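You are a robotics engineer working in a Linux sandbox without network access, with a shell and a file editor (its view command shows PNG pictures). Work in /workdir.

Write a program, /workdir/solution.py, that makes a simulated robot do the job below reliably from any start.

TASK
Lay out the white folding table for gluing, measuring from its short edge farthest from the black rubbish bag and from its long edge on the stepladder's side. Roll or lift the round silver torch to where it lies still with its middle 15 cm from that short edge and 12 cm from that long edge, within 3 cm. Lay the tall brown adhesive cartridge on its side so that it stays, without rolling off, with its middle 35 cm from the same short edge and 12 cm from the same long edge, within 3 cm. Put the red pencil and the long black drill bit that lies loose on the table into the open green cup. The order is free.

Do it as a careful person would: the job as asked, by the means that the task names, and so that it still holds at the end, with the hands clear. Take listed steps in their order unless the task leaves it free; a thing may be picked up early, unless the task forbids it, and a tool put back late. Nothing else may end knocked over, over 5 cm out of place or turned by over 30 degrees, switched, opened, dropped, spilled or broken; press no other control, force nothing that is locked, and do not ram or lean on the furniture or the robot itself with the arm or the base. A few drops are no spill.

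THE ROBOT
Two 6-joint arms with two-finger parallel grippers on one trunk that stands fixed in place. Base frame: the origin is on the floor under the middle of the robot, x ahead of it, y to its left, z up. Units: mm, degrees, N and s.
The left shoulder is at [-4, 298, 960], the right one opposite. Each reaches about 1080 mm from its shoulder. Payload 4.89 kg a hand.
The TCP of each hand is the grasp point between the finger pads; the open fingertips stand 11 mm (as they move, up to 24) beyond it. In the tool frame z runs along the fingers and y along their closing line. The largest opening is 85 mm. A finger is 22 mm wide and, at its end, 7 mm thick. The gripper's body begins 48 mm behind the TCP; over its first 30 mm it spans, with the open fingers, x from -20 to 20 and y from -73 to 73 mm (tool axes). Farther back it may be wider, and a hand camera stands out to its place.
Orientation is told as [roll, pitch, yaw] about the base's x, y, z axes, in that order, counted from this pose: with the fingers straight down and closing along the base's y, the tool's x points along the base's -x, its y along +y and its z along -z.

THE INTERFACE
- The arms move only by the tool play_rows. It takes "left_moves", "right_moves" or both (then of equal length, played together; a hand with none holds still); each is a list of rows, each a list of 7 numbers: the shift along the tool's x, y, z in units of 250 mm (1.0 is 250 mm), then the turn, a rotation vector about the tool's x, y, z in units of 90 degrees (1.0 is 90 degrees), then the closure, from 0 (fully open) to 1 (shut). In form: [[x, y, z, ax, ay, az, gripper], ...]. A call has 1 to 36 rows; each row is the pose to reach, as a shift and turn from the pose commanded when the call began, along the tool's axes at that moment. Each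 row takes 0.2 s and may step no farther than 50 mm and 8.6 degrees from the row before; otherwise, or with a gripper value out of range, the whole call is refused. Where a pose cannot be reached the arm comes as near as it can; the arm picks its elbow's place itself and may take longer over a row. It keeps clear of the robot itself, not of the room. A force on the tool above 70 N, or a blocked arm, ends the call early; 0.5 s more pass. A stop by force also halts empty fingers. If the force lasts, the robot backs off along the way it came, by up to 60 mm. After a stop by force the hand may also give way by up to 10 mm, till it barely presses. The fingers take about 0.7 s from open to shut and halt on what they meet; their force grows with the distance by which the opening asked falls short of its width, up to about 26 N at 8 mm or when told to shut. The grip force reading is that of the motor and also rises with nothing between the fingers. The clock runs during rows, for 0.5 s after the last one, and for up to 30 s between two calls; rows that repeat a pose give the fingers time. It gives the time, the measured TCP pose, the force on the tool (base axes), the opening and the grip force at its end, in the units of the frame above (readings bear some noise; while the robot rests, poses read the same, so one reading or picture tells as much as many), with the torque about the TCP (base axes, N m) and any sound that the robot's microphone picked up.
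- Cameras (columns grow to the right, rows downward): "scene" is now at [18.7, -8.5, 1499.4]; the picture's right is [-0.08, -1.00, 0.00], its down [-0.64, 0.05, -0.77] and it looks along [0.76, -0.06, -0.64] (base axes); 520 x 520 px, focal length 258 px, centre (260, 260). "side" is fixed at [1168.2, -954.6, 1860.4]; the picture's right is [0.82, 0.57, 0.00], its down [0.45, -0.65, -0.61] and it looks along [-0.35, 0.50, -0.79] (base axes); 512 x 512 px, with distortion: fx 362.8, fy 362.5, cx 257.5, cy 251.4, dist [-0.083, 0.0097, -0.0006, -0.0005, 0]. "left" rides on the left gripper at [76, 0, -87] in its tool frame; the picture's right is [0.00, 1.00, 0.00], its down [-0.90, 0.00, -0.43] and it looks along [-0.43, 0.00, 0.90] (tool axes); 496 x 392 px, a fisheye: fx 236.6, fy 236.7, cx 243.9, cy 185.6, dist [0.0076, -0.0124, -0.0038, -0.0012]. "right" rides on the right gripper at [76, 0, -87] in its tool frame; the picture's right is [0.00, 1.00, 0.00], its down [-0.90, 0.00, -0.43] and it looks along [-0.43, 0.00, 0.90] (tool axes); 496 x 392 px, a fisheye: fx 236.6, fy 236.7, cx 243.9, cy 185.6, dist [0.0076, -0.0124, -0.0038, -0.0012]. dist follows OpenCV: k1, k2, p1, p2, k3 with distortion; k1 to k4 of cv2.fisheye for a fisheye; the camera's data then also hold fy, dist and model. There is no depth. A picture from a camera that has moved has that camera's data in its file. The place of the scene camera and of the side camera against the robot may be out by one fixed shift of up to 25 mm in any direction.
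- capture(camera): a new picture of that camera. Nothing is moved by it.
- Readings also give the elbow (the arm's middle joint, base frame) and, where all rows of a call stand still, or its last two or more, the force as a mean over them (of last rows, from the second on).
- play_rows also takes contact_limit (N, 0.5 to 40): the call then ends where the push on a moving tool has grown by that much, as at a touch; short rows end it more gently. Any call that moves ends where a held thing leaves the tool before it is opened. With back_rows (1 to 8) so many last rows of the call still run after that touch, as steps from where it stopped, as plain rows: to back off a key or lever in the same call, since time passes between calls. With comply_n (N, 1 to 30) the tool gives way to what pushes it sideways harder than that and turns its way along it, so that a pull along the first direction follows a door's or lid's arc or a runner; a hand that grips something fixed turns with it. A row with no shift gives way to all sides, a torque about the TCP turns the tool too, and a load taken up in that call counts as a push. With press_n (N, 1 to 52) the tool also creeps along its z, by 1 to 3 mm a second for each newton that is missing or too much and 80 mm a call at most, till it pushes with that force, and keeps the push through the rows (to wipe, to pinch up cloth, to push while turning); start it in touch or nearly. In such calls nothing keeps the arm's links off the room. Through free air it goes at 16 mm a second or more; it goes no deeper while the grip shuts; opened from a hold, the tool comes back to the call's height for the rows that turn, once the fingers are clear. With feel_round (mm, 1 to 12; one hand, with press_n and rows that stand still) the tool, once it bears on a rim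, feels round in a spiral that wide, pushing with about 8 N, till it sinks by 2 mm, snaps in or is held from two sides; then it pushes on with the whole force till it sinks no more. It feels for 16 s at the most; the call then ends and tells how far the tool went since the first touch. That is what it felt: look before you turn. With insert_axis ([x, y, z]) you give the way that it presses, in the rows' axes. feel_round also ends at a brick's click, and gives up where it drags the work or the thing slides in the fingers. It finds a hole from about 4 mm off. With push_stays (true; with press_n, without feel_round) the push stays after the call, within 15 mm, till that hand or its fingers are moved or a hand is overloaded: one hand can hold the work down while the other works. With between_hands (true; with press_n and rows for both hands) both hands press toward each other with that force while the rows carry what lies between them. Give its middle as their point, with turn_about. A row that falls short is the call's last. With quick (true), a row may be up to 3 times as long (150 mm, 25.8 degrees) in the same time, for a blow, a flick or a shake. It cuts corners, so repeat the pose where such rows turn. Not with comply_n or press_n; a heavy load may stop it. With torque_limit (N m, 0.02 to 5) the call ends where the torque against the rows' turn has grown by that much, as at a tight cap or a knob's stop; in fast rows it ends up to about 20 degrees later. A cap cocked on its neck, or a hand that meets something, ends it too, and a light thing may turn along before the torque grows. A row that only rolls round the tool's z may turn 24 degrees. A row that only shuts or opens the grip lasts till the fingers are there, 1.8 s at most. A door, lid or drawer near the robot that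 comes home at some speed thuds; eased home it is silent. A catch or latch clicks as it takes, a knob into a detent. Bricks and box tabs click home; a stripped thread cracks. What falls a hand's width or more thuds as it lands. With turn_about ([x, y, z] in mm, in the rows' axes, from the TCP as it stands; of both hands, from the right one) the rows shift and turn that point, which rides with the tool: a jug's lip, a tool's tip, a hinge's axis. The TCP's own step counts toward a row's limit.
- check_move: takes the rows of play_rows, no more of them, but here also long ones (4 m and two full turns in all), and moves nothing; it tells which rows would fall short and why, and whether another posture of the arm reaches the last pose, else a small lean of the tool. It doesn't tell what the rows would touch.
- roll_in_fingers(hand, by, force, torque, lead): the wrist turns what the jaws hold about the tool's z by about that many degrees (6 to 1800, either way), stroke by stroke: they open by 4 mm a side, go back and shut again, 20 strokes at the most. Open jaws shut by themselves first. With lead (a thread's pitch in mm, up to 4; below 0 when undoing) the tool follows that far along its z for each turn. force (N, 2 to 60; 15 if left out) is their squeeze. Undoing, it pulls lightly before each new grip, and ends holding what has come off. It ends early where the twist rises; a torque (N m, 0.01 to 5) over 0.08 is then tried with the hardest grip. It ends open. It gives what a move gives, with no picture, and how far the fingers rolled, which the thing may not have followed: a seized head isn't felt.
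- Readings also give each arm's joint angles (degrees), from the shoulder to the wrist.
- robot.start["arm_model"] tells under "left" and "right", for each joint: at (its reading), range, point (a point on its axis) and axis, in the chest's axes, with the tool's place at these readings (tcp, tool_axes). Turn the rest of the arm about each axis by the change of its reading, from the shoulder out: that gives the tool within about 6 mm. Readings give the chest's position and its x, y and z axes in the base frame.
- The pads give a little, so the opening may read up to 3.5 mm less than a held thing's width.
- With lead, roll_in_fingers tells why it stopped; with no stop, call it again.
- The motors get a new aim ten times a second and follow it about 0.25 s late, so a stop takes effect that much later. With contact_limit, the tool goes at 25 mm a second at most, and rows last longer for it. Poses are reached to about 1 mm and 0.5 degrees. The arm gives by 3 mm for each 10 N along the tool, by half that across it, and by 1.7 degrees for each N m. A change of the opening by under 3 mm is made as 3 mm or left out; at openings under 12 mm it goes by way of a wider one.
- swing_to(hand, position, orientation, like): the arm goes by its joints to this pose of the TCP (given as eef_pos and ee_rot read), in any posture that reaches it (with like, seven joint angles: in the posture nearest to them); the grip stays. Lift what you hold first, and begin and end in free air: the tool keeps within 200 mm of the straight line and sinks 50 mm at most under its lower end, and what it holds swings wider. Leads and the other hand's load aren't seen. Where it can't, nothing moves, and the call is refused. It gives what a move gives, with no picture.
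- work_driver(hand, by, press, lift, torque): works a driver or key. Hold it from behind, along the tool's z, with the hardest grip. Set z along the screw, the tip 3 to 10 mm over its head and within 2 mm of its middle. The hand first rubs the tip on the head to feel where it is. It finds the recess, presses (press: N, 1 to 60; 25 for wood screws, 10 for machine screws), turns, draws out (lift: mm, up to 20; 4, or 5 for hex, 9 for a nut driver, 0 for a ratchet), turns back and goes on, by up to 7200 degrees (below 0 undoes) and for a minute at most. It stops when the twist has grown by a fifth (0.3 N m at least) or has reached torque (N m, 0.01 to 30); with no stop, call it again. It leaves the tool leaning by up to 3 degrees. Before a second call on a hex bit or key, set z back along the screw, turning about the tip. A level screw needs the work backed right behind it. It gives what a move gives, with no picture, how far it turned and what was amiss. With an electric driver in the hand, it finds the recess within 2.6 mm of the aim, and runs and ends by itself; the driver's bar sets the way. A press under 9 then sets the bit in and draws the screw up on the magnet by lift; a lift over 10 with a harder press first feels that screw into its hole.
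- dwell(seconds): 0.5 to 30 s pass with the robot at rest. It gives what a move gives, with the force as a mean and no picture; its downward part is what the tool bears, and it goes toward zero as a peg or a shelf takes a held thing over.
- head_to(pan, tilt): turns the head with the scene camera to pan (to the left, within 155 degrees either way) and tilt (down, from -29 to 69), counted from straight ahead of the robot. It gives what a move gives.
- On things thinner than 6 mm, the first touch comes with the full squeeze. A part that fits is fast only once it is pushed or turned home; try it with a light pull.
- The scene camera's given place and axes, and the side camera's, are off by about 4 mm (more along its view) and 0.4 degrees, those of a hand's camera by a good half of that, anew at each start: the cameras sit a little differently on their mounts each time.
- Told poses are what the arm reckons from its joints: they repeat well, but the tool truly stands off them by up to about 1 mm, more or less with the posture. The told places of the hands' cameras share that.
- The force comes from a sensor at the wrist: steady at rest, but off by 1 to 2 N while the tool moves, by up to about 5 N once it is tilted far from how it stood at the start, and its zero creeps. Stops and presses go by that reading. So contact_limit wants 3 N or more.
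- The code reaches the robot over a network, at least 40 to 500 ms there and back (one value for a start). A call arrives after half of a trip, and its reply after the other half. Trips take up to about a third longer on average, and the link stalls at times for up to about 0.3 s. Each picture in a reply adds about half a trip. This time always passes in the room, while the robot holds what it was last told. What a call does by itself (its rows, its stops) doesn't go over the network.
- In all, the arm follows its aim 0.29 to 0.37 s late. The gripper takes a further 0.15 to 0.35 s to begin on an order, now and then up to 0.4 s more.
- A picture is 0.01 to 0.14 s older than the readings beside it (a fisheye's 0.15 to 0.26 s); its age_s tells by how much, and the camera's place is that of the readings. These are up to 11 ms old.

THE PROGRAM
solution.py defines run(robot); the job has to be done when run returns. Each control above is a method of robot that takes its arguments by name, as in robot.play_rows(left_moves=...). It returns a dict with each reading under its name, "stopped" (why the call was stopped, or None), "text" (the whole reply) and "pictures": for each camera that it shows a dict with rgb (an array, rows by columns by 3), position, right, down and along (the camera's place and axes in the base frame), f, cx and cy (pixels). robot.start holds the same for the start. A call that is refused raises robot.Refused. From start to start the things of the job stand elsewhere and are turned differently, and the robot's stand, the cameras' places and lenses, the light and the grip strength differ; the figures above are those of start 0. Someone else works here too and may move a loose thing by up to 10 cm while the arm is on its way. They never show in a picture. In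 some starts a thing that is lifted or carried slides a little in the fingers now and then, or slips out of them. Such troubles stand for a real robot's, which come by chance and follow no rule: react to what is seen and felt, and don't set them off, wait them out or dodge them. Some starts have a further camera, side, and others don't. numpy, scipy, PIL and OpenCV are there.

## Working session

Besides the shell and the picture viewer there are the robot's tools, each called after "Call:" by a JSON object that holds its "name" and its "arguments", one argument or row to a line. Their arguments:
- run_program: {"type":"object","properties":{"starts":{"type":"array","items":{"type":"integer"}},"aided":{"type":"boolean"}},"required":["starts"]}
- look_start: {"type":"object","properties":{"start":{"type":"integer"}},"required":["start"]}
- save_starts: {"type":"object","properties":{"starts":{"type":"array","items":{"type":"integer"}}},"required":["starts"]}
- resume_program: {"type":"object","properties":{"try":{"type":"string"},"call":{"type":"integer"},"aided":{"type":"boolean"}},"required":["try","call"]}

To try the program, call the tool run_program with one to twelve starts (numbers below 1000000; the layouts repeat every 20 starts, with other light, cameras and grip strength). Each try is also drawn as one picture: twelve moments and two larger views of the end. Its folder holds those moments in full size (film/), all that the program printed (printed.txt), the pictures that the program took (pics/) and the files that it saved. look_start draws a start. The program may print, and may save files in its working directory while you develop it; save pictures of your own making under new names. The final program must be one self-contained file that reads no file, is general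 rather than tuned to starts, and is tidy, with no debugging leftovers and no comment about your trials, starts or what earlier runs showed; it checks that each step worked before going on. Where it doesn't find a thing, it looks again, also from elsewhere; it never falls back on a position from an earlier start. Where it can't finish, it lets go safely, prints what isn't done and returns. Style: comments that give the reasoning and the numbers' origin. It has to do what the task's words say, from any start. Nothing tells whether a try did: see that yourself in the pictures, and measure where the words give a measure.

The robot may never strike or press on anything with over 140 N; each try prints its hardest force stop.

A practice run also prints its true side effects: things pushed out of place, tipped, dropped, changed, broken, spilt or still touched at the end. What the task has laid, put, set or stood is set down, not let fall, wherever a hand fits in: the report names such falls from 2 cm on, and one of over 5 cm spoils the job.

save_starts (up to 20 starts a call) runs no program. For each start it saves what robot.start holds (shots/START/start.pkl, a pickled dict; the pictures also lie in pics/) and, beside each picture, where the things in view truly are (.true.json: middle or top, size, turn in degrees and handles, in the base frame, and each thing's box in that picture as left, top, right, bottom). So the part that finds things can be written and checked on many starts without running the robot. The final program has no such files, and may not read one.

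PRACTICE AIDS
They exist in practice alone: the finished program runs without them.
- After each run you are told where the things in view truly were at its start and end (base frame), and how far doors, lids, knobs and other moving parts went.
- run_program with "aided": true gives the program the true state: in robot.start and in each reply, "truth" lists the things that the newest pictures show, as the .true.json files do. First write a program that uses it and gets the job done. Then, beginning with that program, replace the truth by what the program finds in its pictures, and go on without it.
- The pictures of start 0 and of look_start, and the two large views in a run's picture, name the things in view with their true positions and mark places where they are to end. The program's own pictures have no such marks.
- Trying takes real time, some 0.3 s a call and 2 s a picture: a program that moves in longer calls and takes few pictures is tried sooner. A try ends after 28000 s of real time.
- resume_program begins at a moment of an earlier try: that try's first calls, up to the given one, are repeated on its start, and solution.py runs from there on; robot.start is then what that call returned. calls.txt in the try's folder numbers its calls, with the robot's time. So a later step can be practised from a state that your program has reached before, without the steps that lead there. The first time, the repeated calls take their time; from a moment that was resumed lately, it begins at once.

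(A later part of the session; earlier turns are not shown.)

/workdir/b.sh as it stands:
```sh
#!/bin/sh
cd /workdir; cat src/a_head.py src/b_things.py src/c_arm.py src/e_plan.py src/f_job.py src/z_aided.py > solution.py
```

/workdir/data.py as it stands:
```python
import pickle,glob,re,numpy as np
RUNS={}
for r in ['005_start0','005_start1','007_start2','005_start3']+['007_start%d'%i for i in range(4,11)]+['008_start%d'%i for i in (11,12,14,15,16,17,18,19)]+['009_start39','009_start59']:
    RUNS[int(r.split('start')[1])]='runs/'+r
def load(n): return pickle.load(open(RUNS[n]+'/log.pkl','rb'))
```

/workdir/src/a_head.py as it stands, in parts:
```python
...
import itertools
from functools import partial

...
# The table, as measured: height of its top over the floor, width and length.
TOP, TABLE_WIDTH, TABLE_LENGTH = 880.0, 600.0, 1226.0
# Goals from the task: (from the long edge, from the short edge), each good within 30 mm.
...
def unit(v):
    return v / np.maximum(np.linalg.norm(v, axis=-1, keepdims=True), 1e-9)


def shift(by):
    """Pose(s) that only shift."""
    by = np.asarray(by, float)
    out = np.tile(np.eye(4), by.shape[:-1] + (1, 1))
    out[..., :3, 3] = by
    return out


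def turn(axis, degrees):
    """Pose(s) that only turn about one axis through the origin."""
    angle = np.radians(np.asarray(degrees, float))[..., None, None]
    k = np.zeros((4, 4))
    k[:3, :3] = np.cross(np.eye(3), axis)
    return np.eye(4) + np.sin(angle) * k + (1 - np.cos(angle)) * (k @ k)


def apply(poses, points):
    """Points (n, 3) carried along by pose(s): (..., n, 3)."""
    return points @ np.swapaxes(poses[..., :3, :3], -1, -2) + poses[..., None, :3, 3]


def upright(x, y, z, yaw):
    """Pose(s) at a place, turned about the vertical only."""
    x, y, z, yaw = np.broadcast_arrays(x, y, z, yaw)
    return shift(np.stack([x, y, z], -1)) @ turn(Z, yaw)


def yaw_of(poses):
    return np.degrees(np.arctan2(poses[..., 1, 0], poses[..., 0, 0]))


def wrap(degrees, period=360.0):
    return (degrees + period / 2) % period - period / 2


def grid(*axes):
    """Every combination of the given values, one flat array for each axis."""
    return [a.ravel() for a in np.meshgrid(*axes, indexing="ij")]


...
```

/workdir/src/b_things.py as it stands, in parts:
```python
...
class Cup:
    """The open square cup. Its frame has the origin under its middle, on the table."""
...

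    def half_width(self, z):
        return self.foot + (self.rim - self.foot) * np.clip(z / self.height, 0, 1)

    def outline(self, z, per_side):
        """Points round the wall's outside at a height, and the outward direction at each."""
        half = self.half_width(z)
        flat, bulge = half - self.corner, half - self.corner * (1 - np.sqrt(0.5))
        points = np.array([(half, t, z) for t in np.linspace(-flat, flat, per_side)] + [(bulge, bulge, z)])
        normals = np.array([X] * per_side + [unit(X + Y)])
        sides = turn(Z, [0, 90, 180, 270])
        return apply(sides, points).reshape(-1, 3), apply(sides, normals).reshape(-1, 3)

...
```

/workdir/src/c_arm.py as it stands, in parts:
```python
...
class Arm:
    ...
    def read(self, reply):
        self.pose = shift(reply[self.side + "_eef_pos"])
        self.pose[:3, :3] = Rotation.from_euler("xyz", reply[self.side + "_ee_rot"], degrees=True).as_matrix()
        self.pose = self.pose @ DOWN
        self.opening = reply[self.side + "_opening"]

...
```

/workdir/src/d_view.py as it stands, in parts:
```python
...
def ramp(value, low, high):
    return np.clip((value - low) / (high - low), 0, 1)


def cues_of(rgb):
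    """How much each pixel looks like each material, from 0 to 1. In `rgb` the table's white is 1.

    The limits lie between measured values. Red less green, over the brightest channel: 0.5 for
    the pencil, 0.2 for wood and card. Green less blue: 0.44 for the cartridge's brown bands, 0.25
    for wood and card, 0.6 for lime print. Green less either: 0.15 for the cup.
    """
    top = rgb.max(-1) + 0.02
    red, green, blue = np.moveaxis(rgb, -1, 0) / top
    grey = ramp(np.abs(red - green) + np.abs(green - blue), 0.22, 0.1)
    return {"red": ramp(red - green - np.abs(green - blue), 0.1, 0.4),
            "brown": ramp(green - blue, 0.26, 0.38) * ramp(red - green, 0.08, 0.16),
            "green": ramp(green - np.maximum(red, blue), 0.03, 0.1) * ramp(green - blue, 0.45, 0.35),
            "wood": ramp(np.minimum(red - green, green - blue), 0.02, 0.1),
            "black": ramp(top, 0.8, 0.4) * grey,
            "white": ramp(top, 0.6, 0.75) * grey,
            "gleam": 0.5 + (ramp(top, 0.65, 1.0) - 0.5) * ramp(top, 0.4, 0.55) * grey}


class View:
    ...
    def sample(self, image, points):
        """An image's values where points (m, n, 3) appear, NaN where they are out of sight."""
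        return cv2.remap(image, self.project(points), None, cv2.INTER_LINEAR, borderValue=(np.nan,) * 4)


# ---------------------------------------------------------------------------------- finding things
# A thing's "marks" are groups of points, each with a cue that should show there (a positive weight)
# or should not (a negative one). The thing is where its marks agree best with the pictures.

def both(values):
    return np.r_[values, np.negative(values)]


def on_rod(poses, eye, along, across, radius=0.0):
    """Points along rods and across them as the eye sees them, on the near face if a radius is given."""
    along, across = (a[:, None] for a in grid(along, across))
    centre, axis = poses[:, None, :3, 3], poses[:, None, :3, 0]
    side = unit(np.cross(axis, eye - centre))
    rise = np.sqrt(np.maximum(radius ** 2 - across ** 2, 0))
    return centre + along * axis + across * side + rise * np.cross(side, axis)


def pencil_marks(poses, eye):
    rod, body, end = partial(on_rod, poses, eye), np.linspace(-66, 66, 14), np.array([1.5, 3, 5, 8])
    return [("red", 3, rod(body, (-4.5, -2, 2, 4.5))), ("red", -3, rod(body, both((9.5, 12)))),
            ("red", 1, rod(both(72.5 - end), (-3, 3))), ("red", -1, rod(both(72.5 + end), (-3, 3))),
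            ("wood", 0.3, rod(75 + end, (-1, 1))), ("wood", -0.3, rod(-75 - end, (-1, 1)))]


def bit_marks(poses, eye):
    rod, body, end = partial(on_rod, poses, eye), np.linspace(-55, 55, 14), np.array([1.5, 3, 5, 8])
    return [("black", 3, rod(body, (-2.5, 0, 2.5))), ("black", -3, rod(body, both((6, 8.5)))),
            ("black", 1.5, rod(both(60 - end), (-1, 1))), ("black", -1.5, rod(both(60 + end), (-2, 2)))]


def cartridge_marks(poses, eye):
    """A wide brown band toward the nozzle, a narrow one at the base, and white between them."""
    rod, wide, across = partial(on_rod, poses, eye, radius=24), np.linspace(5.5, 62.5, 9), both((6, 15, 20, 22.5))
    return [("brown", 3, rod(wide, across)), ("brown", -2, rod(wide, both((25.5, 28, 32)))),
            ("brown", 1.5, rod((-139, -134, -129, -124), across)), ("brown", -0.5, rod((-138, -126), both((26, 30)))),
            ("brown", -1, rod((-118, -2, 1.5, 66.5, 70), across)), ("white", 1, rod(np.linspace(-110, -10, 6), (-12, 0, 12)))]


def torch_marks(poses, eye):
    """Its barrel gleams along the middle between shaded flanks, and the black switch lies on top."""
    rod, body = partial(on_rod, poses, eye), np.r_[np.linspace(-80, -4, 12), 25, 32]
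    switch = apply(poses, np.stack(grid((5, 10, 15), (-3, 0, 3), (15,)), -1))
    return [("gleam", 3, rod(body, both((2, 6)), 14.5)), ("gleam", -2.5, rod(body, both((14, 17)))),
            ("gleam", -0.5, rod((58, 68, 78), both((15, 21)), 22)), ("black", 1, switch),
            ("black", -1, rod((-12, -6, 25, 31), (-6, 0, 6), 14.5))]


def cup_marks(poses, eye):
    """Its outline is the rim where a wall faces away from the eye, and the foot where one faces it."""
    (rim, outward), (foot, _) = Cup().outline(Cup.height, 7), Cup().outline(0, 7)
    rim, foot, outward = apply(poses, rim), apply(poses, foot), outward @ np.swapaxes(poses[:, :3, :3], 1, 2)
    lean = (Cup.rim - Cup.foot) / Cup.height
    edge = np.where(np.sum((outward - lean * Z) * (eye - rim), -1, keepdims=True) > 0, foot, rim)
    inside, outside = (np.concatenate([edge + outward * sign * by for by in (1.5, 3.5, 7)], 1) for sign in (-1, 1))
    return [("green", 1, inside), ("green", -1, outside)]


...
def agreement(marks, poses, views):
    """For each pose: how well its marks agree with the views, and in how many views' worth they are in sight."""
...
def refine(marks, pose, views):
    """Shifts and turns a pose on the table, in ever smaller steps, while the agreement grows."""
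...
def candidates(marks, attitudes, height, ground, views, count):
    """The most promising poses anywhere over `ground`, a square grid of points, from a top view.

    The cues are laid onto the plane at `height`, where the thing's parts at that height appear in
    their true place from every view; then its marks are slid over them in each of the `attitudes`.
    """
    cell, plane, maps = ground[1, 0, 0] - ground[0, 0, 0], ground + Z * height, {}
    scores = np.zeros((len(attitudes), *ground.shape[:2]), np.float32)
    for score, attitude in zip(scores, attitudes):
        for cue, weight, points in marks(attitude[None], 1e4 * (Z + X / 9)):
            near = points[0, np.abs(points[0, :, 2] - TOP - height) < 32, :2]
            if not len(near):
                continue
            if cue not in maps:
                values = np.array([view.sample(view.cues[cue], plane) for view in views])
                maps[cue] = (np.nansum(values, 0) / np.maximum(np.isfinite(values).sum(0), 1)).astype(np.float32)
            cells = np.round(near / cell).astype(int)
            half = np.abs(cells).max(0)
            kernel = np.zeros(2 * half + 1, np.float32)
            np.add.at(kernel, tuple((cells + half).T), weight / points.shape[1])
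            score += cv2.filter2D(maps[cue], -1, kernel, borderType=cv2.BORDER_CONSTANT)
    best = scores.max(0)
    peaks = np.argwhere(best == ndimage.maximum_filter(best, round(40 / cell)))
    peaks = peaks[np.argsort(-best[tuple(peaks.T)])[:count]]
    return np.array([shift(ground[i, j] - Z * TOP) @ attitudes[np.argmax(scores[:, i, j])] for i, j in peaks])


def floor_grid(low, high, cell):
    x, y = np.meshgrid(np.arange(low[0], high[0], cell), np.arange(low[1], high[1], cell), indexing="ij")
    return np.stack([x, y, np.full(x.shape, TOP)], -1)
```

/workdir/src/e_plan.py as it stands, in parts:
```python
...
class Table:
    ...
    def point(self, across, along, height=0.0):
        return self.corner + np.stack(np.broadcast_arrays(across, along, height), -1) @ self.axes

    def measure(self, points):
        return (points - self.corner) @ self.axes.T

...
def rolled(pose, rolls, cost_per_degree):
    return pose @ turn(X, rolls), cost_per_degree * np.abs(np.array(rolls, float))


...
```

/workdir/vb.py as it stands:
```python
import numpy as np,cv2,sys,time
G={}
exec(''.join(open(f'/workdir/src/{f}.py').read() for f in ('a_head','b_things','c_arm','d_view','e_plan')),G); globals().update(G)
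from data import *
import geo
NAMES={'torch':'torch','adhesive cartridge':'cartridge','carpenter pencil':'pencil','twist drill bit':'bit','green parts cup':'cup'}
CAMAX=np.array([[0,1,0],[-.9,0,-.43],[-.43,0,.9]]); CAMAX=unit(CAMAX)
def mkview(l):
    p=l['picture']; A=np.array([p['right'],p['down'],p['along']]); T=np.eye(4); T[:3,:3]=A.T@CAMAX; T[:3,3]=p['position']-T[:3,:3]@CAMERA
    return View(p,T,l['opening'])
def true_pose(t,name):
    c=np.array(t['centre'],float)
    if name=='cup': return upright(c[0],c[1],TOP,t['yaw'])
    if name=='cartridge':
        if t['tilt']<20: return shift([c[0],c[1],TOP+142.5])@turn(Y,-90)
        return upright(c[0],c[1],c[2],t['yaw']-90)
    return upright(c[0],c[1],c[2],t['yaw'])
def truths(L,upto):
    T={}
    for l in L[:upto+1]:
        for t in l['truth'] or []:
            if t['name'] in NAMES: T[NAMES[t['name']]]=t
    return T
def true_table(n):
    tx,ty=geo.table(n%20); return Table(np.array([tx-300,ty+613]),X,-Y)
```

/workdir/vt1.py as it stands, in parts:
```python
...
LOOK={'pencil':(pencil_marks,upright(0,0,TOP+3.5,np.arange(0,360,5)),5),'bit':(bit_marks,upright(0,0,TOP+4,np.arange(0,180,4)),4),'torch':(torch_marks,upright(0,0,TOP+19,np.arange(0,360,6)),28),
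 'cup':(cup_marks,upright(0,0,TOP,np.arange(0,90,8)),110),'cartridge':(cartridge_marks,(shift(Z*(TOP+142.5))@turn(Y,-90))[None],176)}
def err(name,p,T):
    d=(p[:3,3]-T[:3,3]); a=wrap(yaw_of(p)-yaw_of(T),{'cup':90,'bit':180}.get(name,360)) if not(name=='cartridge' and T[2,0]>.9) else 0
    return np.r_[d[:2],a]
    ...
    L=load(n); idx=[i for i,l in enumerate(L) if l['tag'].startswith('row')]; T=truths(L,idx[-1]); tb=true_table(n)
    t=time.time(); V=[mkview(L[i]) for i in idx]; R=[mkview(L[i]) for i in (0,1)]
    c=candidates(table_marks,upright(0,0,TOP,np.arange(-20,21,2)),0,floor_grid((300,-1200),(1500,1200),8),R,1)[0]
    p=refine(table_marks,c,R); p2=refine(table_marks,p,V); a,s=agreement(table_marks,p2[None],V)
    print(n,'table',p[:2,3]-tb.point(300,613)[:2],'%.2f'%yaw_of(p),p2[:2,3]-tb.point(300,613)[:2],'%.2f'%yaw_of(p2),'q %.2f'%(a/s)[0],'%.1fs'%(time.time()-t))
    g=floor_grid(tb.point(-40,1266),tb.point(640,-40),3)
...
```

```bash
cd /workdir; python - <<'E'
import re
s=open('src/d_view.py').read()
a=s.index('def cartridge_marks'); b=s.index('def cup_marks')
s=s[:a]+'''def cartridge_marks(poses, eye):
    """A wide brown band toward the nozzle, a narrow one at the base, and white between them."""
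    rod, wide, across = partial(on_rod, poses, eye, radius=24), (7, 10, 16, 47, 53, 56), both((6, 14, 19, 21.5))
    return [("brown", 3, rod(wide, across)), ("brown", -2, rod(wide, both((25.5, 28, 32)))),
            ("brown", 1.5, rod((-128, -125, -122), across)), ("brown", -0.5, rod((-128, -122), both((26, 30)))),
            ("brown", -1, rod((-136, -114, -2, 1.5, 62, 65), across)),
            ("white", 1, rod(np.linspace(-105, -10, 6), (-12, 0, 12)))]


def torch_marks(poses, eye):
    """It gleams along the middle, more widely at the neck, between shaded flanks; its switch is black."""
    rod, barrel, head = partial(on_rod, poses, eye), np.linspace(-79, -4, 12), (52, 62, 72, 82)
    return [("gleam", 2, rod(barrel, (-2, 2), 14.5)), ("gleam", -2, rod(barrel, both((10, 13, 16)), 14.5)),
            ("gleam", 1.5, rod((26, 32, 38, 44), (-6, -2, 2, 6), 16)), ("gleam", -1, rod(head, both((16, 20, 23)), 22)),
            ("gleam", -0.5, rod((-87, -90), (-6, 0, 6))),
            ("black", 1.5, rod((4, 9, 14), np.linspace(-9, 9, 7), 15)),
            ("black", -1.5, rod((-8, -3, 21, 26), (-8, -3, 3, 8), 15))]


'''+s[b:]
s=s.replace('"wood": ramp(np.minimum(red - green, green - blue), 0.02, 0.1),','"wood": ramp(np.minimum(red - green, green - blue), 0.02, 0.1) * ramp(top, 0.68, 0.8),')
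open('src/d_view.py','w').write(s)
s=open('src/a_head.py').read().replace('880.0, 600.0, 1226.0','880.0, 600.0, 1220.0'); open('src/a_head.py','w').write(s)
s=open('vt1.py').read()
s=s.replace("V=[mkview(L[i]) for i in idx];","V=[mkview(L[i]) for i in idx]; V0=[v for v,i in zip(V,idx) if L[i]['tag']=='row0'];").replace("p2=refine(table_marks,p,V); a,s=agreement(table_marks,p2[None],V)","p2=refine(table_marks,p,V0); a,s=agreement(table_marks,p2[None],V0)")
s=s[:s.index("    print(n,'table'")]+'''    out='%2d table %s %.2f q%.2f'%(n,p2[:2,3]-tb.point(300,613)[:2],yaw_of(p2),(a/s)[0])
    g=floor_grid(tb.point(-40,1266),tb.point(640,-40),3)
    for name,(m,att,h) in LOOK.items():
        cs=candidates(m,att,h,g,V,3); ps=np.array([refine(m,c,V) for c in cs]); a,s=agreement(m,ps,V); q=a/s; o=np.argsort(-q)
        Tp=true_pose(T[name],name); far=[k for k in o if np.linalg.norm(ps[k,:3,3]-ps[o[0],:3,3])>20]
        pv=np.array([agreement(m,ps,[v]) for v in V]); top=np.sort(pv[:,0],0)[-3:].mean(0)
        e=err(name,ps[o[0]],Tp); out+=' |%s %.0f %.0f %.0f q%.2f/%.2f t%.2f/%.2f'%(name[:3],*e,q[o[0]],q[far[0]] if far else 0,top[o[0]],top[far].max() if far else 0)
    print(out,flush=True)
'''
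open('vt1.py','w').write(s)
E
(python vt1.py 0 1 2 3 4 5 6 7 8 9 > /tmp/o1 &  python vt1.py 10 11 12 14 15 16 17 18 19 > /tmp/o2; wait); cat /tmp/o1 /tmp/o2
```

```text
 0 table [-5.4  1.7] -1.30 q0.77 |pen -2 0 -1 q0.76/0.20 t0.85/0.22 |bit -2 -0 -0 q0.70/0.26 t0.78/0.40 |tor -2 2 2 q0.42/0.27 t0.51/0.33 |cup -2 1 -1 q0.57/0.02 t0.63/0.06 |car -0 -1 0 q0.59/-0.13 t0.72/0.05
 1 table [-5.6  1.7] -1.06 q0.75 |pen -2 0 0 q0.85/0.19 t0.88/0.15 |bit -1 0 0 q0.68/0.25 t0.73/0.40 |tor -5 0 2 q0.45/0.33 t0.52/0.32 |cup -2 -0 1 q0.58/0.02 t0.67/0.05 |car -2 0 0 q0.57/-0.10 t0.73/0.02
 2 table [-3.5 -3.3] -1.25 q0.78 |pen 1 -3 0 q0.78/0.20 t0.96/0.20 |bit 1 -3 0 q0.70/0.27 t0.80/0.42 |tor 0 -0 2 q0.39/0.34 t0.51/0.34 |cup -0 -1 0 q0.67/0.00 t0.81/0.00 |car 2 -2 0 q0.67/-0.13 t0.76/0.02
 3 table [-4.   1.2] -1.21 q0.81 |pen -1 -2 0 q0.83/0.22 t0.96/0.20 |bit 0 -3 1 q0.71/0.27 t0.77/0.37 |tor -1 2 2 q0.38/0.35 t0.47/0.38 |cup 0 -1 0 q0.68/0.07 t0.87/0.13 |car 2 -2 0 q0.57/-0.11 t0.68/0.10
 4 table [-4.7 -5.7] -1.25 q0.66 |pen 0 -1 0 q0.80/0.19 t0.90/0.20 |bit -1 -0 -0 q0.67/0.39 t0.77/0.44 |tor -2 -4 4 q0.43/0.27 t0.50/0.31 |cup -1 -2 0 q0.62/0.02 t0.68/0.05 |car -2 -2 0 q0.56/-0.12 t0.64/0.05
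 5 table [-5.5  0.7] -1.08 q0.80 |pen -1 -1 1 q0.74/0.18 t0.90/0.19 |bit -1 -2 -0 q0.65/0.28 t0.79/0.39 |tor -4 3 2 q0.43/0.25 t0.52/0.31 |cup -3 2 0 q0.62/0.15 t0.62/0.20 |car 0 1 0 q0.50/-0.10 t0.71/0.10
 6 table [-1.5  2.3] -1.01 q0.81 |pen 2 -1 0 q0.88/0.21 t0.95/0.21 |bit 3 -1 0 q0.73/0.27 t0.78/0.42 |tor -1 2 2 q0.42/0.25 t0.55/0.32 |cup 1 1 -0 q0.71/0.16 t0.79/0.21 |car 4 -0 0 q0.58/-0.10 t0.77/0.09
 7 table [-3.4  1.4] -1.08 q0.71 |pen -1 -1 -1 q0.71/0.18 t0.92/0.20 |bit 1 -1 0 q0.51/0.23 t0.58/0.38 |tor -1 -0 3 q0.40/0.26 t0.51/0.31 |cup -1 -0 -1 q0.56/0.02 t0.72/0.06 |car -0 -0 0 q0.53/-0.12 t0.66/0.02
 8 table [-5.   0.7] -1.12 q0.76 |pen -1 -3 0 q0.65/0.20 t0.92/0.20 |bit 0 -3 -0 q0.59/0.28 t0.73/0.40 |tor -1 2 2 q0.39/0.28 t0.50/0.31 |cup -1 0 -1 q0.64/0.16 t0.73/0.21 |car 1 -2 0 q0.53/-0.10 t0.61/0.06
 9 table [-1.5  4.1] -1.16 q0.80 |pen 3 3 -0 q0.67/0.17 t0.89/0.20 |bit 3 3 0 q0.55/0.23 t0.69/0.38 |tor 1 4 2 q0.40/0.26 t0.54/0.35 |cup 2 5 -1 q0.50/0.02 t0.67/0.06 |car 2 4 0 q0.54/-0.10 t0.75/0.04
10 table [-4.9  2.2] -1.34 q0.73 |pen -3 0 -0 q0.68/0.17 t0.89/0.20 |bit -2 -2 -0 q0.48/0.25 t0.75/0.36 |tor -0 4 2 q0.39/0.26 t0.51/0.34 |cup -2 3 -1 q0.55/0.17 t0.60/0.30 |car 0 2 0 q0.54/-0.12 t0.67/0.02
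11 table [-3.5  1.9] -1.10 q0.76 |pen -1 0 -0 q0.77/0.23 t0.94/0.20 |bit 1 2 -0 q0.67/0.27 t0.75/0.40 |tor -1 -1 3 q0.45/0.26 t0.60/0.39 |cup -0 1 -0 q0.58/0.03 t0.68/0.06 |car 0 1 0 q0.44/-0.13 t0.70/0.01
12 table [-6.  -1.7] -1.52 q0.78 |pen -1 -1 -0 q0.75/0.19 t0.93/0.20 |bit -4 -1 -0 q0.61/0.27 t0.78/0.38 |tor 0 -2 3 q0.40/0.25 t0.51/0.32 |cup -2 -0 -2 q0.60/0.03 t0.68/0.07 |car -0 -2 0 q0.46/-0.14 t0.63/0.02
14 table [-6.5 -1.8] -1.34 q0.76 |pen -2 -4 0 q0.74/0.19 t0.93/0.20 |bit -3 -1 0 q0.42/0.28 t0.71/0.40 |tor -1 -3 2 q0.38/0.21 t0.56/0.25 |cup -2 -4 0 q0.60/0.02 t0.76/0.06 |car -2 -4 0 q0.43/-0.09 t0.68/0.08
15 table [-5.5 -0.1] -1.30 q0.81 |pen -2 -2 -0 q0.76/0.19 t0.94/0.21 |bit -2 -1 -0 q0.64/0.27 t0.73/0.40 |tor -2 0 2 q0.38/0.27 t0.52/0.33 |cup -2 -1 -1 q0.62/0.15 t0.75/0.24 |car 0 -2 0 q0.47/-0.08 t0.69/0.09
16 table [-5.9 -1.3] -1.30 q0.74 |pen -3 -2 0 q0.69/0.19 t0.95/0.21 |bit -2 -1 -1 q0.76/0.28 t0.83/0.41 |tor -4 -4 4 q0.40/0.22 t0.50/0.27 |cup -3 -2 -1 q0.52/0.02 t0.62/0.07 |car -2 -2 0 q0.58/-0.09 t0.78/0.06
17 table [-6.1 -1.1] -1.08 q0.72 |pen -2 -2 -1 q0.67/0.19 t0.86/0.20 |bit -2 -1 -0 q0.57/0.26 t0.63/0.47 |tor -3 -2 3 q0.38/0.28 t0.51/0.32 |cup -3 -4 -1 q0.63/0.26 t0.82/0.30 |car -2 -4 0 q0.52/-0.09 t0.76/0.10
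18 table [-6.  -0.1] -1.38 q0.73 |pen -4 -1 0 q0.71/0.20 t0.91/0.21 |bit -3 -1 0 q0.63/0.28 t0.74/0.40 |tor -1 1 2 q0.43/0.27 t0.55/0.31 |cup -3 1 -1 q0.62/0.20 t0.74/0.24 |car -2 0 0 q0.56/-0.14 t0.72/0.01
19 table [-6.5 -1.7] -1.12 q0.70 |pen -1 0 -1 q0.65/0.17 t0.92/0.20 |bit -1 0 -1 q0.61/0.24 t0.74/0.38 |tor 9 -1 -177 q0.32/0.21 t0.49/0.29 |cup -0 -1 -3 q0.44/0.15 t0.55/0.15 |car -2 0 0 q0.52/-0.12 t0.70/0.03
```

```bash
cd /workdir; cat > vt2.py <<'E'
from vt1 import *
name=sys.argv[1]; m,att,h=LOOK[name]
def groups(m,p,V):
    r=[]
    for v in V: r.append([np.nanmean(x)*np.sign(w) if np.isfinite(x:=v.sample(v.cues[c],pts)).any() else np.nan for c,w,pts in m(p[None],v.eye)])
    return ' '.join('%5.2f'%x for x in np.nanmean(r,0))
for n in map(int,sys.argv[2:]):
    L=load(n); idx=[i for i,l in enumerate(L) if l['tag'].startswith('row')]; T=truths(L,idx[-1]); tb=true_table(n); V=[mkview(L[i]) for i in idx]
    g=floor_grid(tb.point(-40,1266),tb.point(640,-40),3); Tp=true_pose(T[name],name); Tp[2,3]=att[0][2,3]
    cs=candidates(m,att,h,g,V,4); ps=np.array([refine(m,c,V) for c in [Tp,Tp@turn(Z,180)@shift(-15*X),*cs]]); a,s=agreement(m,ps,V)
    for p,q in zip(ps,a/s): print(n,tb.measure(p[:3,3])[:2].round(),'%4.0f q%.2f'%(yaw_of(p),q),groups(m,p,V))
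E
python vt2.py torch 3 19 2
```

```text
3 [123. 183.]    2 q0.38  0.84  0.12  0.45  0.37 -0.15 -0.35  0.83
3 [140. 180.] -179 q0.29  0.65  0.12  0.55  0.06 -0.72 -0.28  0.87
3 [123. 183.]    2 q0.38  0.84  0.12  0.45  0.36 -0.14 -0.35  0.83
3 [ 50. 185.]  180 q0.35  0.76  0.19  0.83  0.02 -0.04 -0.93  0.90
3 [  2. 760.]   86 q0.26  0.85 -0.12  0.90 -0.02 -0.39 -0.99  0.99
3 [222. 175.]    7 q0.20  0.64  0.12  0.81 -0.71 -0.02 -1.00  0.99
19 [210. 132.]    3 q0.38  0.73  0.31  0.56  0.33 -0.32 -0.42  0.85
19 [227. 132.] -177 q0.32  0.38  0.31  0.51  0.21  0.29 -0.42  0.84
19 [227. 131.] -177 q0.32  0.39  0.30  0.49  0.22  0.30 -0.42  0.84
19 [ 38. 939.] -179 q0.21  0.06  0.02  0.85  0.09  0.04 -0.23  0.99
19 [  6. 612.]   87 q0.21  0.93 -0.25  0.92 -0.31 -0.76 -0.91  0.95
19 [  5. 694.]  -89 q0.21  0.92 -0.24  0.90 -0.44 -0.53 -0.98  0.99
2 [154.  93.]    3 q0.39  0.77  0.37  0.43  0.46 -0.00 -0.42  0.83
2 [169.  91.] -176 q0.30  0.68  0.26  0.44  0.30 -0.75 -0.39  0.83
2 [154.  93.]    2 q0.39  0.78  0.37  0.43  0.47  0.00 -0.42  0.83
2 [  6. 599.]  -89 q0.27  0.95 -0.20  0.89 -0.05 -0.29 -0.91  0.97
2 [74. 96.] -180 q0.34  0.73  0.39  0.69 -0.30 -0.07 -0.90  0.87
2 [225.  84.]   10 q0.24  0.60  0.43  0.78 -0.61 -0.22 -0.87  0.93
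```

```bash
cd /workdir; python - <<'E'
s=open('src/d_view.py').read()
a=s.index('# ---------------------------------------------------------------------------------- finding'); 
s=s[:a]
open('src/d_view.py','w').write(s.rstrip()+'\n\n\n')
open('src/d_find.py','w').write('''# ---------------------------------------------------------------------------------- finding things
# A thing is where its marks agree best with the pictures. Marks are groups of points on and round
# it, each with a cue that should show there (a positive weight) or should not (a negative one);
# of some groups only the best `share` counts. The weights are balanced so that bare table gives 0.

Marks = namedtuple("Marks", "cue weight points share", defaults=(1.0,))
OVERHEAD = 1e4 * (Z + X / 9)   # an eye far above, but not on the axis of a standing rod


def both(values):
    return np.r_[values, np.negative(values)]


def on_rod(poses, eye, along, across, radius=0.0):
    """Points along rods and across them as the eye sees them, on the near face if a radius is given."""
    along, across = (a[:, None] for a in grid(along, across))
    centre, axis = poses[:, None, :3, 3], poses[:, None, :3, 0]
    side = unit(np.cross(axis, eye - centre))
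    rise = np.sqrt(np.maximum(radius ** 2 - across ** 2, 0))
    return centre + along * axis + across * side + rise * np.cross(side, axis)


def pencil_marks(poses, eye):
    rod, body, end = partial(on_rod, poses, eye), np.linspace(-66, 66, 14), np.array([1.5, 3, 5, 8])
    return [Marks("red", 3, rod(body, both((2, 4.5)))), Marks("red", -3, rod(body, both((9.5, 12)))),
            Marks("red", 1, rod(both(72.5 - end), (-3, 3))), Marks("red", -1, rod(both(72.5 + end), (-3, 3))),
            Marks("wood", 0.3, rod(75 + end, (-1, 1))), Marks("wood", -0.3, rod(-75 - end, (-1, 1)))]


def bit_marks(poses, eye):
    """The ends weigh much, for they tell it from the table's seam and from other dark lines."""
    rod, body, end = partial(on_rod, poses, eye), np.linspace(-55, 55, 14), np.array([1.5, 3, 5, 8])
    return [Marks("black", 3, rod(body, (-2.5, 0, 2.5))), Marks("black", -3, rod(body, both((6, 8.5)))),
            Marks("black", 1.5, rod(both(60 - end), (-1, 1))), Marks("black", -1.5, rod(both(60 + end), (-2, 2)))]


def cartridge_marks(poses, eye):
    """A wide brown band toward the nozzle, a narrow one at the base, and white between them."""
    rod, wide, across = partial(on_rod, poses, eye, radius=24), (7, 10, 16, 47, 53, 56), both((6, 14, 19, 21.5))
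    return [Marks("brown", 3, rod(wide, across)), Marks("brown", -2, rod(wide, both((25.5, 28, 32)))),
            Marks("brown", 1.5, rod((-128, -125, -122), across)),
            Marks("brown", -0.5, rod((-128, -122), both((26, 30)))),
            Marks("brown", -1, rod((-136, -114, -2, 1.5, 62, 65), across)),
            Marks("white", 1, rod(np.linspace(-105, -10, 6), (-12, 0, 12)))]


def torch_marks(poses, eye):
    """It gleams along the middle, more widely at the neck, between shaded flanks.

    Its black switch is near the top, more to one side or the other as the torch is rolled.
    """
    rod, barrel, head = partial(on_rod, poses, eye), np.linspace(-79, -4, 12), (52, 62, 72, 82)
    return [Marks("gleam", 2, rod(barrel, (-2, 2), 14.5)), Marks("gleam", -2, rod(barrel, both((10, 13, 16)), 14.5)),
            Marks("gleam", 1.5, rod((26, 32, 38, 44), both((2, 6)), 16)),
            Marks("gleam", -1, rod(head, both((16, 20, 23)), 22)), Marks("gleam", -0.5, rod((-87, -90), (-6, 0, 6))),
            Marks("black", 1.5, rod((3, 7, 11, 15), np.linspace(-12, 12, 9), 15), share=0.3),
            Marks("black", -1.5, rod((-8, -3, 21, 26), both((3, 8)), 15))]


def cup_marks(poses, eye):
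    """Its outline is the rim where a wall faces away from the eye, and the foot where one faces it."""
    (rim, outward), (foot, _) = Cup.outline(Cup.height, 7), Cup.outline(0, 7)
    rim, foot, outward = apply(poses, rim), apply(poses, foot), outward @ np.swapaxes(poses[:, :3, :3], 1, 2)
    lean = (Cup.rim - Cup.foot) / Cup.height
    edge = np.where(np.sum((outward - lean * Z) * (eye - rim), -1, keepdims=True) > 0, foot, rim)
    return [Marks("green", sign, np.concatenate([edge - outward * sign * by for by in (1.5, 3.5, 7)], 1))
            for sign in (1, -1)]


def table_marks(poses, eye, ends=(-1, 1)):
    """White inside and not outside its front edge and the front halves of its ends, short of the round corners."""
    length, width, by = TABLE_LENGTH / 2, TABLE_WIDTH / 2, np.array([1.5, 4, 8, 14])

    def edges(sign):
        front = grid(sign * by - width, np.linspace(70 - length, length - 70, 24), (0,))
        sides = grid(np.linspace(70 - width, 50, 12), np.outer(ends, length - sign * by).ravel(), (0,))
        return apply(poses, np.r_[np.stack(front, -1), np.stack(sides, -1)])
    return [Marks("white", sign, edges(sign)) for sign in (1, -1)]


def agreement(marks, poses, views):
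    """How well the marks at each pose agree with each view, and what part of them it shows: 2 x (views, poses)."""
    agreed, shown = np.zeros((2, len(views), len(poses)))
    for i, view in enumerate(views):
        groups = marks(poses, view.eye)
        total = sum(abs(group.weight) for group in groups)
        for cue, weight, points, share in groups:
            values = view.sample(view.cues[cue], points) * weight / total
            counted = round(share * values.shape[1])
            agreed[i] += np.sort(np.nan_to_num(values))[:, -counted:].mean(-1)
            shown[i] += np.isfinite(values).mean(-1) * abs(weight) / total
    return agreed, shown


def refine(marks, pose, views):
    """Shifts and turns a pose on the table, in ever smaller steps, while the agreement grows."""
    views = [view for view, shown in zip(views, agreement(marks, pose[None], views)[1]) if shown > 0]
    dx, dy, turned = grid(*[(0, -1, 1)] * 3)
    reach = np.linalg.norm((marks(pose[None], OVERHEAD)[0].points - pose[:3, 3])[..., :2], axis=-1).max()
    for step in (4, 2, 1, 0.5):
        for _ in range(10):
            heading = upright(*pose[:3, 3], yaw_of(pose))
            moves = upright(dx * step, dy * step, 0, np.degrees(turned * step / reach))
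            poses = heading @ moves @ np.linalg.inv(heading) @ pose
            best = np.argmax(agreement(marks, poses, views)[0].sum(0))
            pose = poses[best]
            if best == 0:
                break
    return pose


def floor_grid(corners, cell):
    """Points at the table's height, in a square grid that spans the given ones."""
    low, high = np.min(corners, 0), np.max(corners, 0)
    x, y = np.meshgrid(np.arange(low[0], high[0], cell), np.arange(low[1], high[1], cell), indexing="ij")
    return np.stack([x, y, np.full(x.shape, TOP)], -1)


def laid_flat(views, cue, points):
    """A cue's mean over the views at a grid of points; 0 where none shows it."""
    values = np.array([view.sample(view.cues[cue], points) for view in views])
    return (np.nansum(values, 0) / np.maximum(np.isfinite(values).sum(0), 1)).astype(np.float32)


def candidates(marks, attitudes, height, ground, views, count):
    """The most promising poses anywhere over the grid `ground`.

    The cues are laid onto the plane at `height`, where the thing's parts of that height appear at
    their true place from every view. Then its marks are slid over them in each of the `attitudes`.
    """
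    cell, maps = ground[1, 0, 0] - ground[0, 0, 0], {}
    scores = np.zeros((len(attitudes), *ground.shape[:2]), np.float32)
    for score, attitude in zip(scores, attitudes):
        for cue, weight, points, share in marks(attitude[None], OVERHEAD):
            cells = np.round(points[0, np.abs(points[0, :, 2] - TOP - height) < 32, :2] / cell).astype(int)
            if len(cells):
                if cue not in maps:
                    maps[cue] = laid_flat(views, cue, ground + Z * height)
                half = np.abs(cells).max(0)
                kernel = np.zeros(2 * half + 1, np.float32)
                np.add.at(kernel, tuple((cells + half).T), weight / points.shape[1])
                score += cv2.filter2D(maps[cue] + 1, -1, kernel, borderType=cv2.BORDER_REPLICATE) / share
    best = scores.max(0)
    peaks = np.argwhere(best == ndimage.maximum_filter(best, round(40 / cell)))
    peaks = peaks[np.argsort(-best[tuple(peaks.T)])[:count]]
    return [shift(ground[i, j] - Z * TOP) @ attitudes[np.argmax(scores[:, i, j])] for i, j in peaks]


''')
s=open('src/a_head.py').read().replace('from functools import partial','from collections import namedtuple\nfrom functools import partial'); open('src/a_head.py','w').write(s)
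s=open('src/b_things.py').read()
s=s.replace('''    def half_width(self, z):
        return self.foot + (self.rim - self.foot) * np.clip(z / self.height, 0, 1)

    def outline(self, z, per_side):''','''    @classmethod
    def half_width(cls, z):
        return cls.foot + (cls.rim - cls.foot) * np.clip(z / cls.height, 0, 1)

    @classmethod
    @cache
    def outline(cls, z, per_side):''').replace('''        half = self.half_width(z)
        flat, bulge = half - self.corner, half - self.corner * (1''','''        half = cls.half_width(z)
        flat, bulge = half - cls.corner, half - cls.corner * (1''')
open('src/b_things.py','w').write(s)
s=open('src/a_head.py').read().replace('from functools import partial','from functools import cache, partial'); open('src/a_head.py','w').write(s)
s=open('vb.py').read().replace("'d_view','e_plan'","'d_view','d_find','e_plan'"); open('vb.py','w').write(s)
E
cat > vt3.py <<'E'
# single-view tests on glance / inspect pictures, and the survey
from vb import *
np.set_printoptions(precision=1,suppress=True)
LY=lambda z,p=360,st=6: upright(0,0,TOP+z,np.arange(0,p,st))
LOOK={'pencil':(pencil_marks,LY(3.5,180,5),5),'bit':(bit_marks,LY(4,180,4),4),'torch':(torch_marks,LY(19),28),
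 'cup':(cup_marks,LY(0,90,8),110),'cartridge':(cartridge_marks,(shift(Z*(TOP+142.5))@turn(Y,-90))[None],176),'lying':(cartridge_marks,LY(23.5),40)}
def err(name,p,T):
    d=(p[:3,3]-T[:3,3]); a=wrap(yaw_of(p)-yaw_of(T),{'cup':90,'bit':180}.get(name,360)) if not(name=='cartridge' and T[2,0]>.9) else 0
    return np.r_[d[:2],a]
def test(name,V,Tp,tb):
    m,att,h=LOOK['lying' if name=='cartridge' and Tp[2,0]<.9 else name]
    cs=candidates(m,att,h,floor_grid([tb.point(-40,1266),tb.point(640,-40)],3),V,4)
    if name in('pencil','torch'): cs+=[c@turn(Z,180) for c in cs[:2]]
    ps=np.array([refine(m,c,V) for c in cs]); a,s=agreement(m,ps,V); q=a.sum(0)/np.maximum(s.sum(0),.6); k=np.argmax(q)
    wrong=np.linalg.norm(ps[:,:2,3]-Tp[:2,3],axis=1)>25
    return '%3.0f %3.0f %4.0f q%.2f/%.2f s%.2f'%(*err(name,ps[k],Tp),q[k],q[wrong].max() if wrong.any() else 0,s[:,k].max())
if __name__=='__main__':
  for n in map(int,sys.argv[1:]):
    L=load(n); tb=true_table(n); idx=[i for i,l in enumerate(L) if l['tag'].startswith('row')]
    if idx: print('survey torch',n,test('torch',[mkview(L[i]) for i in idx],true_pose(truths(L,idx[-1])['torch'],'torch'),tb))
    for i,l in enumerate(L):
        w=l['tag'].split()
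        if w[0] in('glance','inspect') and not(w[0]=='inspect' and w[1] in('bit','pencil')):
            T=truths(L,i)
            if w[1] in T: print(w[0],w[1],n,i,test(w[1],[mkview(l)],true_pose(T[w[1]],w[1]),tb),flush=True)
E
(python vt3.py 0 1 2 3 4 5 6 7 8 9 > /tmp/o1 2>&1 &  python vt3.py 10 11 12 14 15 16 17 18 19 > /tmp/o2 2>&1; wait); cat > agg.py <<'E'
import sys,re,numpy as np,collections
D=collections.defaultdict(list)
for f in sys.argv[1:]:
  for l in open(f):
    m=re.match(r'(\w+ \w+) (.*?) +(-?\d+) +(-?\d+) +(-?\d+) q(.*)/(.*) s(.*)',l)
    if not m: print(l.rstrip()); continue
    v=[float(x) for x in m.groups()[2:]]; D[m[1]].append(v)
    if np.hypot(*v[:2])>5.5 or abs(v[2])>5 or v[3]-v[4]<.12: print('  !!',l.rstrip())
for k,v in D.items():
    v=np.array(v); e=np.hypot(v[:,0],v[:,1]); print(k.ljust(18),len(v),'err med %.1f'%np.median(e),'yaw med %.0f'%np.median(v[:,2]),'q min %.2f med %.2f'%(v[:,3].min(),np.median(v[:,3])),'false max %.2f med %.2f'%(v[:,4].max(),np.median(v[:,4])),'shown min %.2f'%v[:,5].min())
E
python agg.py /tmp/o1 /tmp/o2
```

```text
  !! survey torch 0 399 -1082 -125 q0.12/0.12 s1.00
  !! survey torch 1 -57 -855 -174 q0.22/0.22 s1.00
  !! glance cartridge 1 28 -20  15    0 q0.08/-0.26 s1.00
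  !! inspect cartridge 1 29 -62  18   -0 q0.88/0.88 s0.65
  !! survey torch 2 -64 -839 -165 q0.23/0.23 s1.00
  !! inspect cartridge 2 29 -52  34    0 q0.93/0.93 s0.66
  !! survey torch 3 448 -1025 -131 q0.14/0.14 s1.00
  !! inspect cartridge 3 35   1  -1  180 q0.97/0.58 s0.70
  !! survey torch 4 -33 -873 -167 q0.22/0.22 s1.00
  !! glance torch 4 22  -4  -4    1 q0.67/0.49 s1.00
  !! inspect torch 4 23 262 137  -80 q0.66/0.66 s0.61
  !! glance pencil 4 27   4   4    0 q0.95/0.44 s1.00
  !! inspect cartridge 4 33   0   1  179 q0.83/0.72 s1.00
  !! survey torch 5 471 -1055  -96 q0.13/0.13 s1.00
  !! glance cup 5 26   4   5    1 q0.77/0.31 s0.76
  !! glance cartridge 5 30  12 -102    0 q0.19/0.19 s1.00
  !! survey torch 6 -58 -734 -170 q0.22/0.22 s1.00
  !! glance cartridge 6 30 -26  -9    0 q0.20/0.20 s1.00
  !! inspect cartridge 6 31  -0   2 -180 q0.94/0.73 s1.00
  !! survey torch 7 -77 -897    9 q0.24/0.24 s1.00
  !! survey torch 8 -58 -1100   88 q0.13/0.13 s1.00
  !! inspect torch 8 21 223 -532   34 q0.50/0.50 s0.71
  !! inspect cartridge 8 26 -52  35  180 q0.91/0.91 s0.66
  !! glance cup 8 28  -5   4   -1 q0.60/0.32 s0.53
  !! survey torch 9 -94 -830   16 q0.23/0.23 s1.00
  !! inspect torch 9 23 410 -187   72 q0.67/0.67 s0.45
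  !! glance cup 9 30  -1   5   -7 q0.64/0.27 s0.95
  !! inspect cartridge 9 33   3   4 -180 q0.97/0.63 s0.72
  !! survey torch 10 318 -913 -111 q0.22/0.22 s1.00
  !! inspect cartridge 10 35   2   2  180 q0.95/0.61 s0.72
  !! survey torch 11 383 -1155  -92 q0.12/0.12 s1.00
  !! glance cartridge 11 24 -14 -120    0 q-0.02/-0.02 s1.00
  !! survey torch 12 410 -1099 -109 q0.14/0.14 s1.00
  !! glance bit 12 22 164  93  -51 q0.85/0.85 s0.57
  !! glance cup 12 23   4  -6   -1 q0.71/0.32 s0.79
  !! inspect cartridge 12 26 -47  40  179 q0.86/0.86 s0.67
  !! glance cup 12 28 254 -200    2 q0.32/0.32 s0.56
  !! survey torch 14 -129 -803 -169 q0.24/0.24 s1.00
  !! inspect torch 14 23  15  -4  179 q0.65/0.48 s1.00
  !! survey torch 15 400 -1058 -143 q0.14/0.14 s1.00
  !! glance cartridge 15 27   7 -98    0 q0.19/0.19 s1.00
  !! inspect cartridge 15 28  -1   1 -180 q0.95/0.62 s0.71
  !! survey torch 16 -83 -859 -165 q0.22/0.22 s1.00
  !! inspect torch 16 23  -5  -4    2 q0.73/0.46 s0.92
  !! glance cartridge 16 27 -66  78    0 q0.35/0.35 s0.38
  !! inspect cartridge 16 28 -56  29 -180 q0.92/0.92 s0.65
  !! survey torch 17 -67 -838 -170 q0.24/0.24 s1.00
  !! glance cartridge 17 27 -24  -6    0 q0.21/0.21 s1.00
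  !! glance cup 17 30  -6   2    1 q0.63/0.23 s0.53
  !! survey torch 18 267 -954 -109 q0.18/0.18 s1.00
  !! inspect cartridge 18 26 -57  38   -0 q0.93/0.93 s0.65
  !! glance cup 18 28  -3   5   -0 q0.63/0.23 s0.53
  !! survey torch 19 -127 -805 -172 q0.21/0.21 s1.00
  !! inspect torch 19 23 246 -192 -154 q0.55/0.55 s0.48
survey torch       19 err med 900.3 yaw med -131 q min 0.12 med 0.22 false max 0.24 med 0.22 shown min 1.00
glance torch       19 err med 2.2 yaw med 1 q min 0.67 med 0.78 false max 0.61 med 0.44 shown min 1.00
inspect torch      19 err med 4.2 yaw med 1 q min 0.50 med 0.70 false max 0.67 med 0.45 shown min 0.45
glance bit         22 err med 2.1 yaw med 0 q min 0.76 med 0.88 false max 0.85 med 0.48 shown min 0.57
glance cup         59 err med 2.2 yaw med 0 q min 0.32 med 0.77 false max 0.46 med 0.27 shown min 0.53
glance pencil      20 err med 2.2 yaw med 0 q min 0.91 med 0.98 false max 0.48 med 0.41 shown min 1.00
inspect cup        21 err med 2.2 yaw med 0 q min 0.62 med 0.83 false max 0.51 med 0.37 shown min 0.96
glance cartridge   19 err med 4.5 yaw med 0 q min -0.02 med 0.70 false max 0.43 med 0.20 shown min 0.38
inspect cartridge  19 err med 3.0 yaw med 0 q min 0.83 med 0.94 false max 0.93 med 0.63 shown min 0.65
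```

```bash
cd /workdir; python - <<'E'
s=open('src/d_find.py').read()
s=s.replace("score += cv2.filter2D(maps[cue] + 1, -1, kernel, borderType=cv2.BORDER_REPLICATE) / share","score += cv2.filter2D(maps[cue], -1, kernel, borderType=cv2.BORDER_CONSTANT)").replace("for cue, weight, points, share in marks(attitude[None], OVERHEAD)","for cue, weight, points, _ in marks(attitude[None], OVERHEAD)")
open('src/d_find.py','w').write(s)
s=open('vt3.py').read()
s=s.replace("    if name in('pencil','torch'): cs+=[c@turn(Z,180) for c in cs[:2]]","""    if name=='cartridge' and Tp[2,0]>.9: cs+=candidates(m,att,17,floor_grid([tb.point(-40,1266),tb.point(640,-40)],3),V,2)
    if name in('pencil','torch'): cs+=[c@turn(Z,180) for c in cs[:2]]""")
s=s.replace("q=a.sum(0)/np.maximum(s.sum(0),.6)","q=np.sort(a,0)[-3:].mean(0)").replace("{'cup':90,'bit':180}","{'cup':90,'bit':180,'cartridge':180}")
s=s.replace("    return '%3.0f","    Tp=Tp.copy(); Tp[2,3]=att[0][2,3]; r=[refine(m,t,V) for t in (Tp,Tp@turn(Z,180))[:1+(name=='cartridge' and Tp[2,0]<.9)]]; a2,s2=agreement(m,np.array(r),V); j=np.argmax(a2.sum(0))\n    return 'L%.2f,%.2f,%.0f '%(a2[:,j].sum()/s2[:,j].sum(),s2[:,j].max(),np.linalg.norm(r[j][:2,3]-Tp[:2,3]))+'%3.0f")
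open('vt3.py','w').write(s)
s=open('agg.py').read()
s=s.replace("D[m[1]].append(v)","v+=[float(x) for x in m[2].split('L')[1].split(',')]; D[m[1]].append(v)").replace("'shown min %.2f'%v[:,5].min())","'| local ratio min %.2f shown min %.2f err max %.0f'%(v[:,6].min(),v[:,7].min(),v[:,8].max()))").replace(">5.5",">6.5")
open('agg.py','w').write(s)
E
(python vt3.py 0 1 2 3 4 5 6 7 8 9 > /tmp/o1 2>&1 &  python vt3.py 10 11 12 14 15 16 17 18 19 > /tmp/o2 2>&1; wait); python agg.py /tmp/o1 /tmp/o2
```

```text
  !! inspect cartridge 0 31 L0.97,0.71,2  -0   2    1 q0.69/0.62 s0.71
  !! glance cartridge 1 28 L0.45,1.00,2  50 -59    0 q0.12/0.12 s1.00
  !! inspect torch 2 24 L0.70,0.92,2  16  -1  179 q0.66/0.38 s1.00
  !! inspect cartridge 3 35 L0.97,0.70,1   1  -1   -0 q0.68/0.57 s0.70
  !! glance cartridge 5 30 L0.86,1.00,3 -20   2    0 q0.15/0.07 s1.00
  !! inspect cartridge 5 31 L0.95,0.71,4  -1   3   -1 q0.67/0.62 s0.71
  !! glance cartridge 6 30 L0.77,1.00,2 -26  -9    0 q0.20/0.20 s1.00
  !! inspect torch 7 23 L0.71,0.92,3  15  -0  179 q0.67/0.43 s1.00
  !! glance cup 8 28 L0.68,0.53,7  -5   4   -1 q0.36/0.32 s0.53
  !! inspect torch 9 23 L0.68,0.93,4  18   3 -179 q0.64/0.40 s1.00
  !! glance cup 9 30 L0.69,0.94,4  -1   5   -7 q0.61/0.23 s0.95
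  !! inspect cartridge 9 33 L0.97,0.72,5   3   4    0 q0.69/0.63 s0.72
  !! inspect cartridge 10 35 L0.95,0.72,3   2   2   -0 q0.68/0.61 s0.72
  !! inspect cartridge 11 25 L0.93,0.71,1  -0  -1   -2 q0.66/0.59 s0.71
  !! glance cup 12 23 L0.71,0.79,7   4  -6   -1 q0.56/0.24 s0.79
  !! glance cup 12 28 L0.69,0.45,9 383 -234    1 q0.23/0.23 s0.93
  !! inspect torch 14 23 L0.70,0.92,4  15  -4  179 q0.65/0.35 s1.00
  !! inspect cartridge 14 27 L0.94,0.70,3   0  -3   -0 q0.66/0.59 s0.70
  !! inspect cartridge 15 28 L0.95,0.71,1  -1   1    0 q0.68/0.62 s0.71
  !! glance cartridge 16 27 L0.66,1.00,4 -22 -192    0 q0.20/0.20 s1.00
  !! glance cartridge 17 27 L0.76,1.00,2 -24  -6    0 q0.21/0.21 s1.00
  !! survey torch 19 L0.49,1.00,8  -7  -3    3 q0.71/0.43 s1.00
  !! inspect torch 19 23 L0.70,0.89,7  12  -2  179 q0.64/0.44 s1.00
  !! inspect cartridge 19 27 L0.93,0.72,2  -2  -2   -1 q0.67/0.60 s0.72
survey torch       19 err med 2.8 yaw med 2 q min 0.63 med 0.67 false max 0.47 med 0.43 | local ratio min 0.48 shown min 1.00 err max 8
glance torch       19 err med 2.2 yaw med 1 q min 0.67 med 0.78 false max 0.52 med 0.45 | local ratio min 0.67 shown min 1.00 err max 5
inspect torch      19 err med 5.0 yaw med 1 q min 0.63 med 0.65 false max 0.52 med 0.43 | local ratio min 0.68 shown min 0.89 err max 7
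glance bit         22 err med 2.1 yaw med 0 q min 0.76 med 0.88 false max 0.62 med 0.48 | local ratio min 0.76 shown min 1.00 err max 4
glance cup         59 err med 2.2 yaw med 0 q min 0.23 med 0.69 false max 0.40 med 0.23 | local ratio min 0.57 shown min 0.45 err max 9
glance pencil      20 err med 2.2 yaw med 0 q min 0.91 med 0.98 false max 0.29 med 0.24 | local ratio min 0.91 shown min 1.00 err max 5
inspect cup        21 err med 2.2 yaw med 0 q min 0.62 med 0.83 false max 0.45 med 0.29 | local ratio min 0.62 shown min 0.96 err max 4
glance cartridge   19 err med 4.1 yaw med 0 q min 0.12 med 0.85 false max 0.33 med 0.20 | local ratio min 0.45 shown min 1.00 err max 7
inspect cartridge  19 err med 2.2 yaw med 0 q min 0.66 med 0.81 false max 0.65 med 0.61 | local ratio min 0.81 shown min 0.70 err max 5
```

```bash
cd /workdir; cat > st1.py <<'E'
from vb import *
n=int(sys.argv[1]); L=load(n); tb=true_table(n)
idx=[i for i,l in enumerate(L) if l['tag'].startswith('row')]; V={i:mkview(L[i]) for i in idx}
def pair(a,b,cell=1.5):
    base=b.eye-a.eye; B=np.linalg.norm(base[:2]); ex=-np.r_[base[:2],0]/B*-1; ey=np.cross(Z,ex); H=a.eye[2]-TOP
    if ey[0]<0: ey=-ey
    yy,xx=np.meshgrid(np.arange(-60,760,cell),np.arange(-700,700,cell),indexing='ij')
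    P=np.r_[a.eye[:2],TOP]+xx[...,None]*ex+yy[...,None]*ey
    A,Bm=[v.sample(v.rgb,P) for v in (a,b)]
    q=lambda im:np.clip(np.nan_to_num(im)*230,0,255).astype(np.uint8)
    nd=176; bs=5
    sg=cv2.StereoSGBM_create(-8,nd,bs,P1=8*3*bs*bs//2,P2=32*3*bs*bs,uniquenessRatio=8,disp12MaxDiff=1,speckleWindowSize=40,speckleRange=2,preFilterCap=31,mode=cv2.STEREO_SGBM_MODE_HH)
    d=sg.compute(q(A),q(Bm)).astype(np.float32)/16; ok=(d>-8)&np.isfinite(A[...,0]); d*=cell
    return q(A),np.where(ok,H*d/(B+d),np.nan)
def col(h):
    c=cv2.applyColorMap((np.sqrt(np.clip(np.nan_to_num(h)+3,0,260)/260)*255).astype(np.uint8),cv2.COLORMAP_TURBO); c[np.isnan(h)]=0; return c
rows=[]
for i,j in ((idx[1],idx[2]),(idx[3],idx[4]),(idx[-7],idx[-6])):
    t=time.time(); A,h=pair(V[i],V[j]); print(time.time()-t); rows.append(np.hstack([A[:400,170:-100,::-1],col(h)[:400,170:-100]]))
cv2.imwrite('v/a.png',np.vstack(rows))
E
python st1.py 4
```

```text
0.5372910499572754
0.4738807678222656
0.3627593517303467
```

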